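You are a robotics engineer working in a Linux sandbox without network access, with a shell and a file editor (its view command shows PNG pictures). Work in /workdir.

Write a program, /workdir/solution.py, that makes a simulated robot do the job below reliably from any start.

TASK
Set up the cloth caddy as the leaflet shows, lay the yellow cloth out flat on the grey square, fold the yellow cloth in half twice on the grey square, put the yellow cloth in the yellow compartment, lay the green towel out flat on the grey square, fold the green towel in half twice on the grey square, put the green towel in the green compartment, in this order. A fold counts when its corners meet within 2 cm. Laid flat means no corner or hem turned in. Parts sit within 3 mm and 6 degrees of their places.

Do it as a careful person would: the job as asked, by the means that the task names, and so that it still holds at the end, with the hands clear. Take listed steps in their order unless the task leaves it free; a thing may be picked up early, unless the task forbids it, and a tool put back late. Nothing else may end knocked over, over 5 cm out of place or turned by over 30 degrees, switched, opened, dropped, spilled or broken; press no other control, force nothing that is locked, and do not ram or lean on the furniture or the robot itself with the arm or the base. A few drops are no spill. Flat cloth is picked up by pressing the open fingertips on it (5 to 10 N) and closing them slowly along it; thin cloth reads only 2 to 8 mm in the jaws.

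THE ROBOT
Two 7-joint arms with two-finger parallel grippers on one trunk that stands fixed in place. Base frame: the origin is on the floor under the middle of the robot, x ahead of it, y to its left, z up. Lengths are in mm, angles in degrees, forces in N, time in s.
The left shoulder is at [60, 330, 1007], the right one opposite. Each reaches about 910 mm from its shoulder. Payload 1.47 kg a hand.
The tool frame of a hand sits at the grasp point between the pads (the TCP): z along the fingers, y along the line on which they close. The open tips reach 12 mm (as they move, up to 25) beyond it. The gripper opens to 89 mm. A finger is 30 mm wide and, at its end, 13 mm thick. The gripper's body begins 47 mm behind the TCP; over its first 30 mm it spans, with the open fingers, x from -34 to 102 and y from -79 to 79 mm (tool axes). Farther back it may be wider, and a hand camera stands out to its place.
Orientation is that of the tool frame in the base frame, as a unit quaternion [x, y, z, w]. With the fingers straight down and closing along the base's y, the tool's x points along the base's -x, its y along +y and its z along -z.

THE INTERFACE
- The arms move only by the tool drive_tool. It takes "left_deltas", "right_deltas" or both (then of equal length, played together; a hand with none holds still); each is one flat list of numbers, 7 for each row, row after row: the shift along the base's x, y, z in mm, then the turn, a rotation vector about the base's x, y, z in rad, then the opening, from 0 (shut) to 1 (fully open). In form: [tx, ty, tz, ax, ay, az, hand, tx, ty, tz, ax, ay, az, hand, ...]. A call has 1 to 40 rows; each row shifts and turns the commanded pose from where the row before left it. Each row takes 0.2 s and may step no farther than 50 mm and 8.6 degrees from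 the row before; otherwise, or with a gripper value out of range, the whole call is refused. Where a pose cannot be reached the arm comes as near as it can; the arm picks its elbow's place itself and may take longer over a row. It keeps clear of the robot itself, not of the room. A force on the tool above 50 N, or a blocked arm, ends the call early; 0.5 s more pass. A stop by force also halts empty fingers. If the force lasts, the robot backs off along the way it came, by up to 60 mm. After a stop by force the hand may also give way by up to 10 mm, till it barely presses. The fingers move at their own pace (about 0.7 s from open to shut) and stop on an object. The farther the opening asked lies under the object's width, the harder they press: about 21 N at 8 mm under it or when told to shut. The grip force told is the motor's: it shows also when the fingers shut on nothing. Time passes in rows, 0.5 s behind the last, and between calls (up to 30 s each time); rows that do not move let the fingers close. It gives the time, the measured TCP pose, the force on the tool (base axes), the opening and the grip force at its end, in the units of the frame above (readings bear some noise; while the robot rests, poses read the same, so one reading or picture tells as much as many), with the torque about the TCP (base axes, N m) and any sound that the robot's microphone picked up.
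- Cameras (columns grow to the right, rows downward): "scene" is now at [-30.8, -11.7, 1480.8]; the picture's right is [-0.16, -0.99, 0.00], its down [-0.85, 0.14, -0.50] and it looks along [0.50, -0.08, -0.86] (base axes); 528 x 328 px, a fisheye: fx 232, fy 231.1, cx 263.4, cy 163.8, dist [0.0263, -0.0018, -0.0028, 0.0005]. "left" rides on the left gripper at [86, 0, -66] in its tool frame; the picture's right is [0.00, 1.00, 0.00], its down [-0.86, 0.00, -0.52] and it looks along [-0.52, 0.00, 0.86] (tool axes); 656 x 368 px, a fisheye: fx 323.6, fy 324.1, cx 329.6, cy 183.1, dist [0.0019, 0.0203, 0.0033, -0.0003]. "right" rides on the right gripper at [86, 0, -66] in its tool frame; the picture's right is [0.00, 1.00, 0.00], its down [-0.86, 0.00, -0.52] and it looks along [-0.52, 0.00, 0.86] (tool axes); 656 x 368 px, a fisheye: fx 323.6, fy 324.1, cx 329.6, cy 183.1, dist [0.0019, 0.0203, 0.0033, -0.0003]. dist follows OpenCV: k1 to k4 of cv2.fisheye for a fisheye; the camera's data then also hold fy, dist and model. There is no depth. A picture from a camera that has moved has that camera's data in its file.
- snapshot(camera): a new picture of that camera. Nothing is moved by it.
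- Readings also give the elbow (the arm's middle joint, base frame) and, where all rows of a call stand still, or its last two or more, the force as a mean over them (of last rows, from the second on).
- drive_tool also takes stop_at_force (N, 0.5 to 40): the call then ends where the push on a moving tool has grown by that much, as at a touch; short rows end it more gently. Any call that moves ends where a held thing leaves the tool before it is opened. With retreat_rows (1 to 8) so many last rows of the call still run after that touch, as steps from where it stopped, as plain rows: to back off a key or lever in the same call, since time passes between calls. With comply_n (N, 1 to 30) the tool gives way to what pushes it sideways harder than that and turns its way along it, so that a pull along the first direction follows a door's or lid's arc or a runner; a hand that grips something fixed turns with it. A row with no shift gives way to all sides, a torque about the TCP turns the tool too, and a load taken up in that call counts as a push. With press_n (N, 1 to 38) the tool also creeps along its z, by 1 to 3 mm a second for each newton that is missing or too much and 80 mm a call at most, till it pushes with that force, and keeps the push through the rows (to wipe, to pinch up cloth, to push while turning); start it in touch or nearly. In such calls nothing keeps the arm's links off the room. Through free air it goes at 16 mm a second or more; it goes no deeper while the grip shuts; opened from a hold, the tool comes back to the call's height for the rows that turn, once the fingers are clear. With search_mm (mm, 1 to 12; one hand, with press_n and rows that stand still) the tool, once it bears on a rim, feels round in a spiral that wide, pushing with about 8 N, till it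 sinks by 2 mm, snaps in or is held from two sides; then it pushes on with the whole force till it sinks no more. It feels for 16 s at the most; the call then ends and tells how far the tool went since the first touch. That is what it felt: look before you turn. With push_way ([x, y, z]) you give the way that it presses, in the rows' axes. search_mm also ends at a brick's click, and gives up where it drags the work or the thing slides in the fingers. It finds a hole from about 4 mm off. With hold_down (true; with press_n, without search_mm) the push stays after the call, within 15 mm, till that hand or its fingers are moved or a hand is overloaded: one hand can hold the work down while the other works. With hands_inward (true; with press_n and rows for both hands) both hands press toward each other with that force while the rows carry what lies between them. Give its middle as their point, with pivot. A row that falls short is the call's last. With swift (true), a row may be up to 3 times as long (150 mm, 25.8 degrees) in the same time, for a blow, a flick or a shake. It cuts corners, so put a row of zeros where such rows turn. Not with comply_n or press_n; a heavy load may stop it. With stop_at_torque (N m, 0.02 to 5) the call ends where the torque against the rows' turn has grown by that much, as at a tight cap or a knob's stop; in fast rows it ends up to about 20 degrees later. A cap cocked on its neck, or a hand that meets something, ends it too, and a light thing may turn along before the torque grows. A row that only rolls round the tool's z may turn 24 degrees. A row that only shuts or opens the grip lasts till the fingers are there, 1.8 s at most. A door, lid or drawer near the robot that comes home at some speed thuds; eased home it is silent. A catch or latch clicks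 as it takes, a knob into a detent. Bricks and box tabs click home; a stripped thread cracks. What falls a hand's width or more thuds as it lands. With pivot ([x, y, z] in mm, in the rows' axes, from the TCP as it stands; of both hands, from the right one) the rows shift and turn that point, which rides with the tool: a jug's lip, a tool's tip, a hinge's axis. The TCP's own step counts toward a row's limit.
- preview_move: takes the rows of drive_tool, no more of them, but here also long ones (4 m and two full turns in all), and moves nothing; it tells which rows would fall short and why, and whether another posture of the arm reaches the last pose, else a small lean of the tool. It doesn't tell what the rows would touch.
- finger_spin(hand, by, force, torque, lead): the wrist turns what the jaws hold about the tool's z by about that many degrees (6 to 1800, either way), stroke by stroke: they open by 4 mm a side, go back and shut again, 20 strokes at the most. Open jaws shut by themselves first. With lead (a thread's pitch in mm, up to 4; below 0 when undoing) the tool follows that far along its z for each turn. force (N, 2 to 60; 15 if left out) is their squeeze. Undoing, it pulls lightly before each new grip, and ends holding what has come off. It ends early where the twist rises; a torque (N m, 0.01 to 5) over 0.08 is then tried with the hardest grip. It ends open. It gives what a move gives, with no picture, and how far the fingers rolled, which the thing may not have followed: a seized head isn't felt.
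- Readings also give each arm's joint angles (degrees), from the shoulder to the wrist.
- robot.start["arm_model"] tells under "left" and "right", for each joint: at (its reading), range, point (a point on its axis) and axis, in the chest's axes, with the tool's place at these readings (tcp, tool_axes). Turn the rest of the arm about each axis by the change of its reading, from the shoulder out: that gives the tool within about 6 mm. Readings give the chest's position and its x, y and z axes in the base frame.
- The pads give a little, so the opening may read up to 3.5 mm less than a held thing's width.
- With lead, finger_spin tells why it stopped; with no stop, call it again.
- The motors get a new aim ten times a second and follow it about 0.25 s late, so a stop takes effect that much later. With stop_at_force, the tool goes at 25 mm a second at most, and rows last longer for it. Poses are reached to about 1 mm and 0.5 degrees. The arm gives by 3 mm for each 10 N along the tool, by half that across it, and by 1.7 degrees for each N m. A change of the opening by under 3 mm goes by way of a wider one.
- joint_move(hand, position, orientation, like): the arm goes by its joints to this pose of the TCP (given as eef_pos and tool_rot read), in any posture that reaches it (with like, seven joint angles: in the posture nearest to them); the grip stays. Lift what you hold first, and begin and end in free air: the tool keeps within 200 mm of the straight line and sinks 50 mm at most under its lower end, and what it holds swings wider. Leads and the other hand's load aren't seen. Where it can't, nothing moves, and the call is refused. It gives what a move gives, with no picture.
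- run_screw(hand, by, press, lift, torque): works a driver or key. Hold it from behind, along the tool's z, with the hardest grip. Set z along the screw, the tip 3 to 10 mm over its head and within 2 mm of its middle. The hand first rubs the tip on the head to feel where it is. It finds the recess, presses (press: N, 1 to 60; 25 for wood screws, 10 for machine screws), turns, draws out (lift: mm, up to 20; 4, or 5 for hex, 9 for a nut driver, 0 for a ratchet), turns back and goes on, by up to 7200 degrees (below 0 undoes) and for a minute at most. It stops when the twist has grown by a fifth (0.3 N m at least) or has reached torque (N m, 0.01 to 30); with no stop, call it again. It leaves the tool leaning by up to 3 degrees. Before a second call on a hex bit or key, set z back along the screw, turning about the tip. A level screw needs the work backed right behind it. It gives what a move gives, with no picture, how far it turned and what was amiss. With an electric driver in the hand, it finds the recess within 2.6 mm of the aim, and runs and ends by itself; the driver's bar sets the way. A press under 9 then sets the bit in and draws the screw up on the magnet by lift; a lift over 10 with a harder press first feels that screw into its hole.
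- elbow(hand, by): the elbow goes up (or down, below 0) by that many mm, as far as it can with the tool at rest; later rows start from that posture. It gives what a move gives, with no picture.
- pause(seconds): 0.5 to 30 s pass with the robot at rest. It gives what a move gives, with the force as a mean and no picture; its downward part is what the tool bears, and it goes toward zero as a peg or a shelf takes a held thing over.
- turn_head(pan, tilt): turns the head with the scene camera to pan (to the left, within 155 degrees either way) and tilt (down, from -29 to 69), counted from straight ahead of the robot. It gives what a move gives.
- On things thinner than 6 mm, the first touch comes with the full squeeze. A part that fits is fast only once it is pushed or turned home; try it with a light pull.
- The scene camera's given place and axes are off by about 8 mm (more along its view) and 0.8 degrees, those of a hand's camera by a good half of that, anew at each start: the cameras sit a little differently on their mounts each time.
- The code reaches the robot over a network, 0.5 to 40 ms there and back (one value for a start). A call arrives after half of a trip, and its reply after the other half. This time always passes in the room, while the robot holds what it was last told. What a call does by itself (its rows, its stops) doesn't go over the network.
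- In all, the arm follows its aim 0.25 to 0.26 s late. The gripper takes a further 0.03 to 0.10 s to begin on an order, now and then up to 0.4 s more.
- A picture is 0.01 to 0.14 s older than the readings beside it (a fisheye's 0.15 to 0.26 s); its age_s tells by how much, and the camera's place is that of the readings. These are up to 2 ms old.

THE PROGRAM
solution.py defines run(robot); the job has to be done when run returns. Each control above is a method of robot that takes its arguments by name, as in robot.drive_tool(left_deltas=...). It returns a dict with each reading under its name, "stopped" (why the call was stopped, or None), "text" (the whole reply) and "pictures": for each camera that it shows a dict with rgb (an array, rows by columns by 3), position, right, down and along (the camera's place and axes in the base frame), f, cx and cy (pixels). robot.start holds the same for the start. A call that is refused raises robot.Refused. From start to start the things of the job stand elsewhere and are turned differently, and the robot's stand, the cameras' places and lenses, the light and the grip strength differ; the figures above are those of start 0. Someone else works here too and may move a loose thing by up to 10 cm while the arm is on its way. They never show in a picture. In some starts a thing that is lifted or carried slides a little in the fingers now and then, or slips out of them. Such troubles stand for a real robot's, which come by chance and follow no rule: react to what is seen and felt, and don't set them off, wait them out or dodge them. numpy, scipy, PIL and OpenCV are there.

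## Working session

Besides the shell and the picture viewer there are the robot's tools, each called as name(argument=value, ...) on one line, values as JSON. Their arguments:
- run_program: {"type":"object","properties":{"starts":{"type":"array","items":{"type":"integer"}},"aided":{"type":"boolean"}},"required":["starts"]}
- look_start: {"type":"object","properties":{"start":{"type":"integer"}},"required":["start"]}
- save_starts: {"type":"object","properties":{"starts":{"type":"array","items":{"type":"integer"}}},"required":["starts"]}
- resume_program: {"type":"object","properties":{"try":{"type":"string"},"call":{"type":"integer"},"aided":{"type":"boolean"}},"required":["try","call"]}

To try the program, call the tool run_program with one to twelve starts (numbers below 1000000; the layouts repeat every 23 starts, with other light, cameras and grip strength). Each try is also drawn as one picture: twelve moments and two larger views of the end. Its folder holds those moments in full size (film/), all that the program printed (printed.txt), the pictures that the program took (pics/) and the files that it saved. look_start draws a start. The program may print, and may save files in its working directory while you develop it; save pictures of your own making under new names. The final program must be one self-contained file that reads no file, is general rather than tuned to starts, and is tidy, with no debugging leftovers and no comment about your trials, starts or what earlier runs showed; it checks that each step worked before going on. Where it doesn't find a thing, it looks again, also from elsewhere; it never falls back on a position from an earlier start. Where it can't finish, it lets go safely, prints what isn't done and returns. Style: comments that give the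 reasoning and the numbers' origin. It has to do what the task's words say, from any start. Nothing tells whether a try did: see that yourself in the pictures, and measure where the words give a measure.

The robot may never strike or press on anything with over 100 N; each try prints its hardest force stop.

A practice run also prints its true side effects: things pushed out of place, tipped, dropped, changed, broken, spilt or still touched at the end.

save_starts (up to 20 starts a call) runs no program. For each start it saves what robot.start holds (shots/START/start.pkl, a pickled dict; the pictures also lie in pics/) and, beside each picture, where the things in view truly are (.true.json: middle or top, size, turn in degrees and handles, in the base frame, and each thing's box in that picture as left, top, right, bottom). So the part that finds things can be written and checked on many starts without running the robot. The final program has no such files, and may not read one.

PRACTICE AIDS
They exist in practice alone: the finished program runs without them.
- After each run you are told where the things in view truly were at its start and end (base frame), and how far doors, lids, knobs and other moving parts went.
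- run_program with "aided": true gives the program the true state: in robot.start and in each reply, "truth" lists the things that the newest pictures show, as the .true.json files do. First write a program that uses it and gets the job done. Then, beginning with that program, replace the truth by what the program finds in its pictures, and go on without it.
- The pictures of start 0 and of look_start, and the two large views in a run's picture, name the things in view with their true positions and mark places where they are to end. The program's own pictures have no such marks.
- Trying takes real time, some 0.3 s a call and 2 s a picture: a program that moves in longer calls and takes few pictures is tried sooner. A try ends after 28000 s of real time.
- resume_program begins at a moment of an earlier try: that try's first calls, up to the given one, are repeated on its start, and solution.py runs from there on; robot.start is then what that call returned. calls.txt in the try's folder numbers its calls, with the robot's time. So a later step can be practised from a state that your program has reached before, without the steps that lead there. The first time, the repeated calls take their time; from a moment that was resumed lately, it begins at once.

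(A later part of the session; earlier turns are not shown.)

View /workdir/dev/t.png

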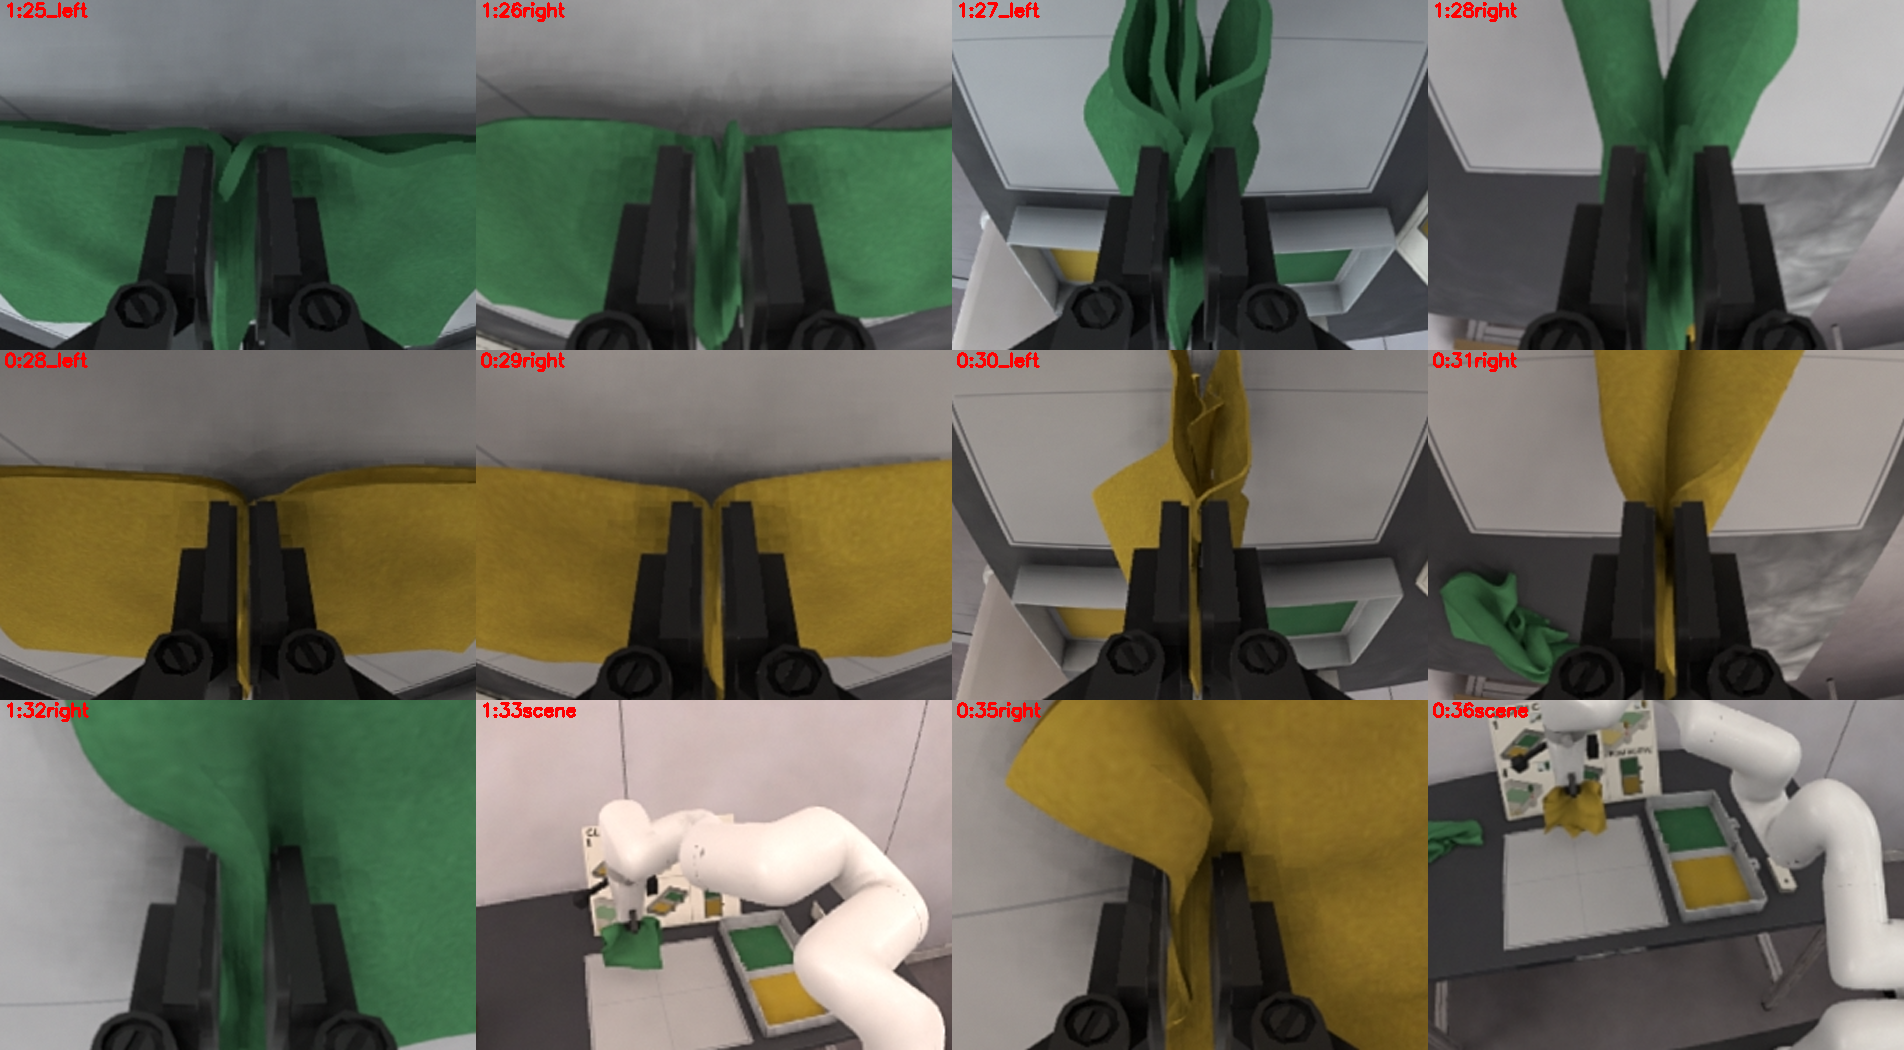

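```bash
cd /workdir/src; wc -l *.py; cat p1_motion.py
```

```text
   14 m_caddy.py
   34 m_cloth.py
   42 m_ins.py
   24 m_servo.py
  286 p1_motion.py
  185 p2_vision.py
  396 p3_caddy.py
  438 p4_cloth.py
   67 p5_fold.py
   34 x_stow.py
 1520 total
"""Sets up the cloth caddy, then flattens, folds twice and stows the yellow cloth and the green towel.

Lengths are in mm, angles in degrees, forces in N. Places are in the base frame, except that heights
are counted from the table top. "Near" and "far" are along x, as the robot sees them.
"""
from dataclasses import dataclass
from itertools import permutations

import cv2
import numpy as np
from scipy import ndimage as ndi
from scipy.optimize import least_squares
from scipy.spatial.transform import Rotation as Rot
import pickle  #D
LOG = open('log.txt', 'a')  #D
def log(*a): print(*[np.round(x, 1).tolist() if isinstance(x, np.ndarray) else round(float(x), 2) if isinstance(x, (float, np.floating)) else x for x in a], file=LOG, flush=True)  #D

L, R = 'left', 'right'
BOTH = (L, R)
SIDE = {L: 1, R: -1}
OTHER = {L: R, R: L}

# From the robot's description.
SHOULDER = {L: (60, 330), R: (60, -330)}
FULL_OPENING = 89
TIP = 24.4                  # the shut fingertips reach this far beyond the TCP, pressed lightly
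CAMERA = (86, 0, -66)       # the hand camera's place in the tool frame
CAMERA_LEAN = 29            # with the tool leaning so, the camera looks about straight down
# From its joint axes: the wrist lies this far behind the TCP, and at table height it can be
# this far from the shoulder with a little to spare.
WRIST, WRIST_REACH = 290, 706
DESK_HEIGHT = 740           # a standard desk; only the first guess, the survey feels the real height


class Failed(Exception):
    """A step could not be done, even after trying again."""


# ---------------------------------------------------------------- geometry

def vec(*numbers):
    return np.array(numbers, float)


UP = vec(0, 0, 1)


def norm(v):
    return np.linalg.norm(v, axis=-1)


def unit(v):
    return v / (norm(v) + 1e-12)


def at(p, z):
    """The point above p at height z."""
    return vec(p[0], p[1], z)


def heading(angle):
    return vec(np.cos(np.radians(angle)), np.sin(np.radians(angle)))


def bearing(v):
    return float(np.degrees(np.arctan2(v[1], v[0])))


def wrap(angle, period=360):
    return (angle + period / 2) % period - period / 2


def cross(a, b):
    return a[..., 0] * b[..., 1] - a[..., 1] * b[..., 0]


def azimuth(hand, p):
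    return bearing(p[:2] - SHOULDER[hand])


def radius(hand, p):
    return float(norm(p[:2] - SHOULDER[hand]))


def attitude(yaw, lean=0.0, way=0.0):
    """A hand's attitude as three numbers that can be added and interpolated.

    The fingers point down and close across the bearing yaw, toward which the camera looks; then
    they are swung out by lean toward the bearing way. The yaw is never wrapped, since the wrist's
    stop must not be crossed: it lies where the camera looks straight away from the shoulder.
    """
    return np.r_[yaw, lean * heading(way)]


def easy_yaw(hand, p, yaw, period=360):
    """The equal of yaw that keeps the wrist nearest the middle of its range at p."""
    middle = 180 + azimuth(hand, p)
    return middle + wrap(yaw - middle, period)


def rotation(a):
    return (Rot.from_rotvec(np.radians([a[2], -a[1], 0])) * Rot.from_euler('z', a[0], degrees=True)
            * Rot.from_quat([0, 1, 0, 0]))


def attitude_of(rot, near_yaw):
    fingers = rot.apply(UP)
    a = attitude(0, np.degrees(np.arccos(np.clip(-fingers[2], -1, 1))), bearing(fingers))
    a[0] = near_yaw + wrap(-bearing((rotation(a).inv() * rot).apply([1, 0, 0])) - near_yaw)
    return a


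def tips_at(p, a):
    """The pose (TCP, attitude) that puts the end of the fingers at p."""
    return p - TIP * rotation(a).apply(UP), a


def camera_over(p, height, yaw=180, more_lean=0):
    """The pose (TCP, attitude) from which the hand camera looks down on p."""
    a = attitude(yaw, CAMERA_LEAN + more_lean, yaw + 180)
    return at(p, height) - rotation(a).apply(CAMERA), a


def swung(pose, pivot, axis, angle):
    """The pose (TCP, attitude) turned by angle about an axis through pivot."""
    turn = Rot.from_rotvec(np.radians(angle) * axis)
    return pivot + turn.apply(pose[0] - pivot), attitude_of(turn * rotation(pose[1]), pose[1][0])


def lean_to_reach(hand, p, way):
    """The least lean toward way that brings the wrist within reach for fingers at p."""
    for lean in range(0, 33, 2):
        if radius(hand, p[:2] - WRIST * np.sin(np.radians(lean)) * heading(way)) < WRIST_REACH:
            return lean
    return 90


# A waiting hand hangs in front of its shoulder, clear of the table and of the other arm.
PARK = {L: (vec(430, 400, 260), attitude(190)), R: (vec(430, -400, 260), attitude(170))}


# ---------------------------------------------------------------- motion

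class Arms:
    """Turns waypoints into rows for drive_tool and keeps each hand's aim: p, a and jaw (in mm)."""

    def __init__(self, robot):
        self.robot, self.last = robot, robot.start
        self.level = DESK_HEIGHT
        self.mount = {camera: np.zeros(6) for camera in (L, R, 'scene')}
        self.p, self.a, self.jaw = {}, {}, {}
        self.calls = self.shots = 0  #D
        for hand in BOTH:
            # The last joint tells how far the wrist is wound up.
            wound = SIDE[hand] * self.last[hand + '_joint angles'][6]
            self.a[hand] = attitude(180 + azimuth(hand, self.place(hand)) + wound)
            self.jaw[hand] = FULL_OPENING
            self.sync(hand)

    def place(self, hand):
        return np.array(self.last[hand + '_eef_pos']) - self.level * UP

    def turned(self, hand):
        return Rot.from_quat(self.last[hand + '_tool_rot'])

    def opening(self, hand):
        return self.last[hand + '_opening']

    def holds(self, hand):
        """Empty jaws read 0; the thinnest thing here, one layer of cloth, reads 2."""
        return self.jaw[hand] == 0 and self.opening(hand) > 0.8

    def sync(self, hand):
        self.p[hand] = self.place(hand)
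        self.a[hand] = attitude_of(self.turned(hand), self.a[hand][0])

    def view(self, camera):
        reply = self.robot.snapshot(camera=camera)
        self.calls += 1; self.shots += 1; self.truth = {t['name']: t for t in reply.get('truth', [])}  #D
        pickle.dump(dict(pic=reply['pictures'][camera], level=self.level, mount=self.mount[camera], truth=self.truth, last={k: v for k, v in self.last.items() if k not in ('pictures', 'truth')}), open(f'snap_{self.shots:03d}_{camera}.pkl', 'wb'))  #D
        return View(reply['pictures'][camera], self.level, self.mount[camera])

    def rows(self, rows, **options):
        """Plays {hand: rows}. True if they ran to their end and the hands arrived."""
        for first in range(0, len(next(iter(rows.values()))), 40):
            deltas = {hand + '_deltas': np.ravel(rows[hand][first:first + 40]).astype(float).tolist() for hand in rows}
            self.last = self.robot.drive_tool(**deltas, **options)
            self.calls += 1  #D
            if 'sound' in self.last['text'].lower() or 'heard' in self.last['text'].lower(): log('   SOUND', [l for l in self.last['text'].split('\n') if 'sound' in l.lower() or 'heard' in l.lower()])  #D
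            if self.last['stopped']:
                if 'as much as was asked' not in self.last['stopped']: log('   STOP', self.calls, self.last['stopped'])  #D
                break
        arrived = not self.last['stopped']
        for hand in rows:
            off = np.degrees((self.turned(hand) * rotation(self.a[hand]).inv()).magnitude())
            short = norm(self.place(hand) - self.p[hand]) > 12 or off > 3
            if short and not self.last['stopped'] and 'press_n' not in options: log('   SHORT', self.calls, hand, self.p[hand], self.a[hand], self.place(hand), off, self.last[hand + '_joint angles'])  #D
            if short or self.last['stopped'] or 'press_n' in options:
                self.sync(hand)
            arrived &= not short
        return arrived

    def path(self, waypoints, step=48, turn=8.3, wait=0, **options):
        """Goes through waypoints {hand: (p, a, jaw)}; what is None or left out stays as it is.

        step and turn are the most for one row, just under drive_tool's limits; wait adds still rows.
        """
        hands = [hand for hand in BOTH if any(hand in w for w in waypoints)]
        rows = {hand: [] for hand in hands}
        for w in waypoints:
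            goal = {}
            for hand in hands:
                given = (*w.get(hand, ()), None, None, None)
                now = (self.p[hand], self.a[hand], self.jaw[hand])
                goal[hand] = [old if new is None else new for old, new in zip(now, given)]
            n = max(1, *(int(np.ceil(norm(goal[hand][0] - self.p[hand]) / step - 1e-6)) for hand in hands))
            while True:
                turns = {}
                for hand in hands:
                    stages = [rotation(a) for a in np.linspace(self.a[hand], goal[hand][1], n + 1)]
                    turns[hand] = [(b * a.inv()).as_rotvec() for a, b in zip(stages, stages[1:])]
                most = np.degrees(norm(np.array(list(turns.values()))).max())
                if most <= turn:
                    break
                n = max(n + 1, int(n * most / turn))
            for hand in hands:
                p, a, jaw = goal[hand]
                rows[hand] += [[*(p - self.p[hand]) / n, *t, jaw / FULL_OPENING] for t in turns[hand]]
                self.p[hand], self.a[hand], self.jaw[hand] = p, a, jaw
        for hand in hands:
            rows[hand] += [[0] * 6 + [self.jaw[hand] / FULL_OPENING]] * wait
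        return self.rows(rows, **options)

    def move(self, hand, p=None, a=None, jaw=None, **options):
        return self.path([{hand: (p, a, jaw)}], **options)

    def rise(self, hands, by, **options):
        return self.path([{hand: (self.p[hand] + by * UP,) for hand in hands}], **options)

    def grip(self, hands, jaw):
        self.path([{hand: (None, None, jaw) for hand in hands}])

    def settle(self, hand, p, a, jaw=None):
        """Goes to a pose and takes out what the arm missed it by, down to its steps of about 1 mm."""
        arrived = self.move(hand, p, a, jaw, wait=2)
        for _ in range(3):
            if not arrived or norm(self.place(hand) - p) < 1:
                break
            self.sync(hand)
            arrived = self.move(hand, p, a, wait=1)
        return arrived

    def press(self, hand, force, rows=4, **options):
        still = [0] * 6 + [self.jaw[hand] / FULL_OPENING]
        self.rows({hand: [still] * rows}, press_n=force, push_way=[0, 0, -1], **options)

    def feel(self, hand, p, a, force):
        """Presses the shut fingertips on what should be at p and returns the height found."""
        self.path([{hand: (*tips_at(p + 50 * UP, a), 0)}, {hand: tips_at(p + 20 * UP, a)}], wait=1)
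        self.move(hand, *tips_at(p - 7 * UP, a), step=2.5, stop_at_force=3)
        if self.last['stopped']:
            self.press(hand, force)
        height = (self.place(hand) + TIP * self.turned(hand).apply(UP))[2]
        log('   feel', p, height, self.last[hand + '_ft_force'])  #D
        self.rise([hand], 35)
        return height

    def look(self, hand, p, height, yaw=180, more_lean=0):
        """A hand's picture of p from above; the still rows outlast the picture's lag of 0.26 s."""
        jaw = 0 if self.holds(hand) else FULL_OPENING
        self.path([{hand: (*camera_over(p, height, yaw, more_lean), jaw), OTHER[hand]: PARK[OTHER[hand]]}], wait=3)
        return self.view(hand)

    def untwist(self, hand):
        """Long turns can leave the elbow swung aside, where the arm soon runs out of reach."""
        joints = self.last[hand + '_joint angles']
        if abs(joints[2]) > 50 or abs(joints[4]) > 75:
            plain = [azimuth(hand, self.p[hand]), 10, 0, 100, 0, 60, 0]
            try:
                self.last = self.robot.joint_move(hand=hand, position=(self.p[hand] + self.level * UP).tolist(),
                                                  orientation=rotation(self.a[hand]).as_quat().tolist(), like=plain)
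            except self.robot.Refused:
                log('   untwist refused', hand, joints)  #D
                return
            self.calls += 1; log('   untwist', hand, joints, self.last[hand + '_joint angles'])  #D
            self.sync(hand)
```

```bash
cd /workdir/src; cat p2_vision.py
```

```text
# ---------------------------------------------------------------- pictures

class View:
    """A picture with its fisheye camera; mount corrects the camera's place (mm) and axes (degrees)."""

    def __init__(self, picture, level, mount):
        self.picture, self.rgb = picture, np.asarray(picture['rgb'])
        axes = Rot.from_matrix(np.array([picture['right'], picture['down'], picture['along']], float).T)
        self.eye = np.array(picture['position']) - level * UP + axes.apply(mount[:3])
        self.axes = (axes * Rot.from_rotvec(np.radians(mount[3:]))).as_matrix()
        self.focal, self.centre = vec(picture['f'], picture['fy']), vec(picture['cx'], picture['cy'])

    def bend(self, angle):
        return angle * np.polyval([*self.picture['dist'][::-1], 1], angle * angle)

    def project(self, points):
        q = (points - self.eye) @ self.axes
        r = norm(q[..., :2]) + 1e-9
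        angle = np.minimum(np.arctan2(r, q[..., 2]), 1.7)   # the lens model holds only in front
        return q[..., :2] * (self.bend(angle) / r)[..., None] * self.focal + self.centre

    def ray(self, pixels):
        d = (pixels - self.centre) / self.focal
        angle = r = norm(d) + 1e-9
        for _ in range(6):
            angle = angle - (self.bend(angle) - r)
        return np.concatenate([d * (np.sin(angle) / r)[..., None], np.cos(angle)[..., None]], -1) @ self.axes.T

    def onto(self, pixels, z):
        """Where the pixels' rays meet the height z, as x and y."""
        d = self.ray(pixels)
        return (self.eye + d * ((z - self.eye[2]) / d[..., 2])[..., None])[..., :2]

    def shows(self, pixels):
        return np.all((pixels > 4) & (pixels < np.array(self.rgb.shape[1::-1]) - 5), -1)

    def sample(self, image, xy, z):
        pixels = self.project(np.dstack([xy, np.full(xy.shape[:2], z)])).astype(np.float32)
        return cv2.remap(image, pixels[..., 0], pixels[..., 1], cv2.INTER_LINEAR)

    def plan(self, image, grid, z):
        """The image as seen straight from above, true to scale for things at height z."""
        return self.sample(image, grid.points, z)

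    def whiteness(self):
        """Brightness, less twice the colour: high for the square, the caddy and the divider."""
        rgb = self.rgb.astype(np.float32)
        return np.maximum(2 * rgb.min(-1) - rgb.max(-1), 0)

    def chroma(self, colour):
        """Mixes in proportion across an edge, so it places edges well; but it varies with the light."""
        r, g, b = np.moveaxis(self.rgb.astype(np.float32), -1, 0)
        return (r + g) / 2 - b if colour == 'yellow' else g - (r + b) / 2

    def colourness(self, colour):
        """About 1 on the colour and 0 off it, in light or shade: ratios, scaled by the cloths' own."""
        r, g, b = np.moveaxis(cv2.GaussianBlur(self.rgb, (0, 0), 0.7).astype(np.float32), -1, 0)
        if colour == 'yellow':
            return np.where((g > 0.62 * r) & (r > 0.95 * g), (np.minimum(r, 1.2 * g) - b) / (r + 12), 0) / 0.8
        return (g - np.maximum(r, 0.9 * b)) / (g + 10) / 0.42

    def edge(self, image, starts, z, way, reach):
        """The pixels where the image falls most steeply along way, within reach of each start."""
        t = np.arange(-reach, reach + 0.1, 0.25)
        profiles = self.sample(image, starts[:, None] + t[:, None] * way, z)
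        fall = -ndi.gaussian_filter1d(profiles, 3, axis=1, order=1, mode='nearest')
        k, each = np.clip(fall.argmax(1), 1, len(t) - 2), np.arange(len(starts))
        before, peak, after = fall[each, k - 1], fall[each, k], fall[each, k + 1]
        shift = t[k] + 0.125 * (before - after) / np.minimum(before - 2 * peak + after, -1e-6)
        pixels = self.project(np.c_[starts + shift[:, None] * way, np.full(len(starts), z)])
        peak *= self.shows(pixels) & (np.abs(shift) < reach - 1)
        return pixels[peak > 0.55 * max(np.percentile(peak, 90), 2 * np.median(np.abs(fall)))]


class Grid:
    """The places of a plan's pixels: up is +x, left is +y."""

    def __init__(self, centre, half, mm=1.0):
        self.centre, self.mm = centre[:2], mm
        self.half = np.round(np.broadcast_to(half, 2) / mm).astype(int)
        rows, columns = np.indices(2 * self.half + 1)
        self.points = self.xy(np.dstack([columns, rows]))

    def xy(self, pixels):
        return self.centre - (pixels[..., ::-1] - self.half) * self.mm

    def blobs(self, mask, least, most=np.inf):
        """The mask's connected parts with an area (mm2) in that range, each as a mask."""
        labels, _ = ndi.label(mask)
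        areas = np.bincount(labels.ravel()) * self.mm ** 2
        return [labels == k for k in range(1, len(areas)) if least < areas[k] < most]

    def middle(self, mask):
        return self.points[mask].mean(0)


def oblong(points):
    """The smallest rectangle round the points: its middle, length, width and bearing."""
    middle, (a, b), angle = cv2.minAreaRect(points.astype(np.float32))
    return vec(*middle), max(a, b), min(a, b), angle + 90 * (b > a)


# ---------------------------------------------------------------- the square, and the cameras' mounts

SQUARE = 175    # half the grey square's side, as measured in the pictures


def spot_square(view, near, reach):
    """The middle of the square: the place that is bright just inside all four sides, dark outside."""
    grid = Grid(near, np.add(reach, SQUARE + 30), 2.5)
    plan = np.log(view.plan(view.whiteness(), grid, 0) + 10)
    slack = view.eye[2] / 40    # an uncalibrated camera's errors grow with its distance
    inner, outer, band = (int(mm / grid.mm) for mm in (SQUARE - slack, SQUARE + slack, 1.6 * SQUARE))
    contrasts = []
    for axis in (0, 1):
        bands = ndi.uniform_filter1d(ndi.uniform_filter1d(plan, 4, axis), band, 1 - axis)
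        contrasts += [np.roll(bands, way * inner, axis) - np.roll(bands, way * outer, axis) for way in (1, -1)]
    score = np.min(contrasts, 0) + np.mean(contrasts, 0)
    score[np.any(np.abs(grid.points - near) > reach, -1)] = 0
    return grid.points.reshape(-1, 2)[score.argmax()] if score.max() > 0.6 else None


def fit_mounts(pictures, centre, level):
    """Finds the hand cameras' mounting errors, such that all pictures show one and the same square.

    The unknowns: the square's x, y, turn and half side, then six for each camera.
    """
    def view(x, hand, picture):
        return View(picture, level, x[4:10] if hand == L else x[10:])

    def misses(x):
        out = [(view(x, hand, picture).onto(pixels, 0) - x[:2]) @ heading(x[2] + side) - x[3]
               for hand, picture, side, pixels in seen]
        # A weak pull toward no error, at about three times the errors that the description gives.
        return np.r_[np.concatenate(out), x[4:] / np.tile([12, 12, 12, 1.5, 1.5, 1.5], 2)]

    x = np.r_[centre, 0, SQUARE, np.zeros(12)]
    for reach in (22, 6, 3):
        seen = []
        for hand, picture in pictures:
            v = view(x, hand, picture)
            for side in (0, 90, 180, 270):
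                out, along = heading(x[2] + side), heading(x[2] + side + 90)
                starts = x[:2] + out * x[3] + np.linspace(-160, 160, 33)[:, None] * along
                seen.append((hand, picture, side, v.edge(v.whiteness(), starts, 0, out, reach)))
        fit = least_squares(misses, x, loss='cauchy', f_scale=reach / 6, x_scale='jac')
        x = fit.x
    log('mounts', np.round(x, 2).tolist(), np.median(np.abs(fit.fun)), len(fit.fun))  #D
    return x, np.median(np.abs(fit.fun))


def scene_views(arms):
    """Pictures of the whole table with the hands out of the way, the head turned anew for each."""
    arms.path([PARK], wait=2)
    yield arms.view('scene')
    for pan in (0, -25, 25):
        arms.robot.turn_head(pan=pan, tilt=55)
        arms.robot.pause(seconds=0.5)
        yield arms.view('scene')


def survey(arms):
    """Finds the square and the table's height, and calibrates the hand cameras on the square."""
    for scene in scene_views(arms):
        square = spot_square(scene, vec(600, 0), (250, 450))
        if square is not None:
            square = spot_square(arms.look(L, square, 440), square, 50)
        if square is None:
            continue
        arms.path([PARK])
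        arms.level += arms.feel(R, at(square - (60, 60), 0), attitude(200), 4)
        log('level', arms.level)  #D
        for hand in BOTH:
            arms.sync(hand)
        # High and low, slanted and turned both ways: so each error shows differently.
        poses = ((-140, 140, 140, 0, 0), (-40, 60, 330, 65, -22), (110, 140, 230, 0, -22), (0, 0, 440, 0, 0), (-60, 90, 330, -80, -10))
        pictures = [(hand, arms.look(hand, square + (x, SIDE[hand] * y), z, 180 + SIDE[hand] * turn, lean).picture)
                    for hand in (R, L) for x, y, z, turn, lean in poses[hand == L:]]
        x, miss = fit_mounts(pictures, square, arms.level)
        if miss < 0.8:
            arms.mount.update({L: x[4:10], R: x[10:]})
            return x[:2]
    raise Failed('the grey square was not found')
```

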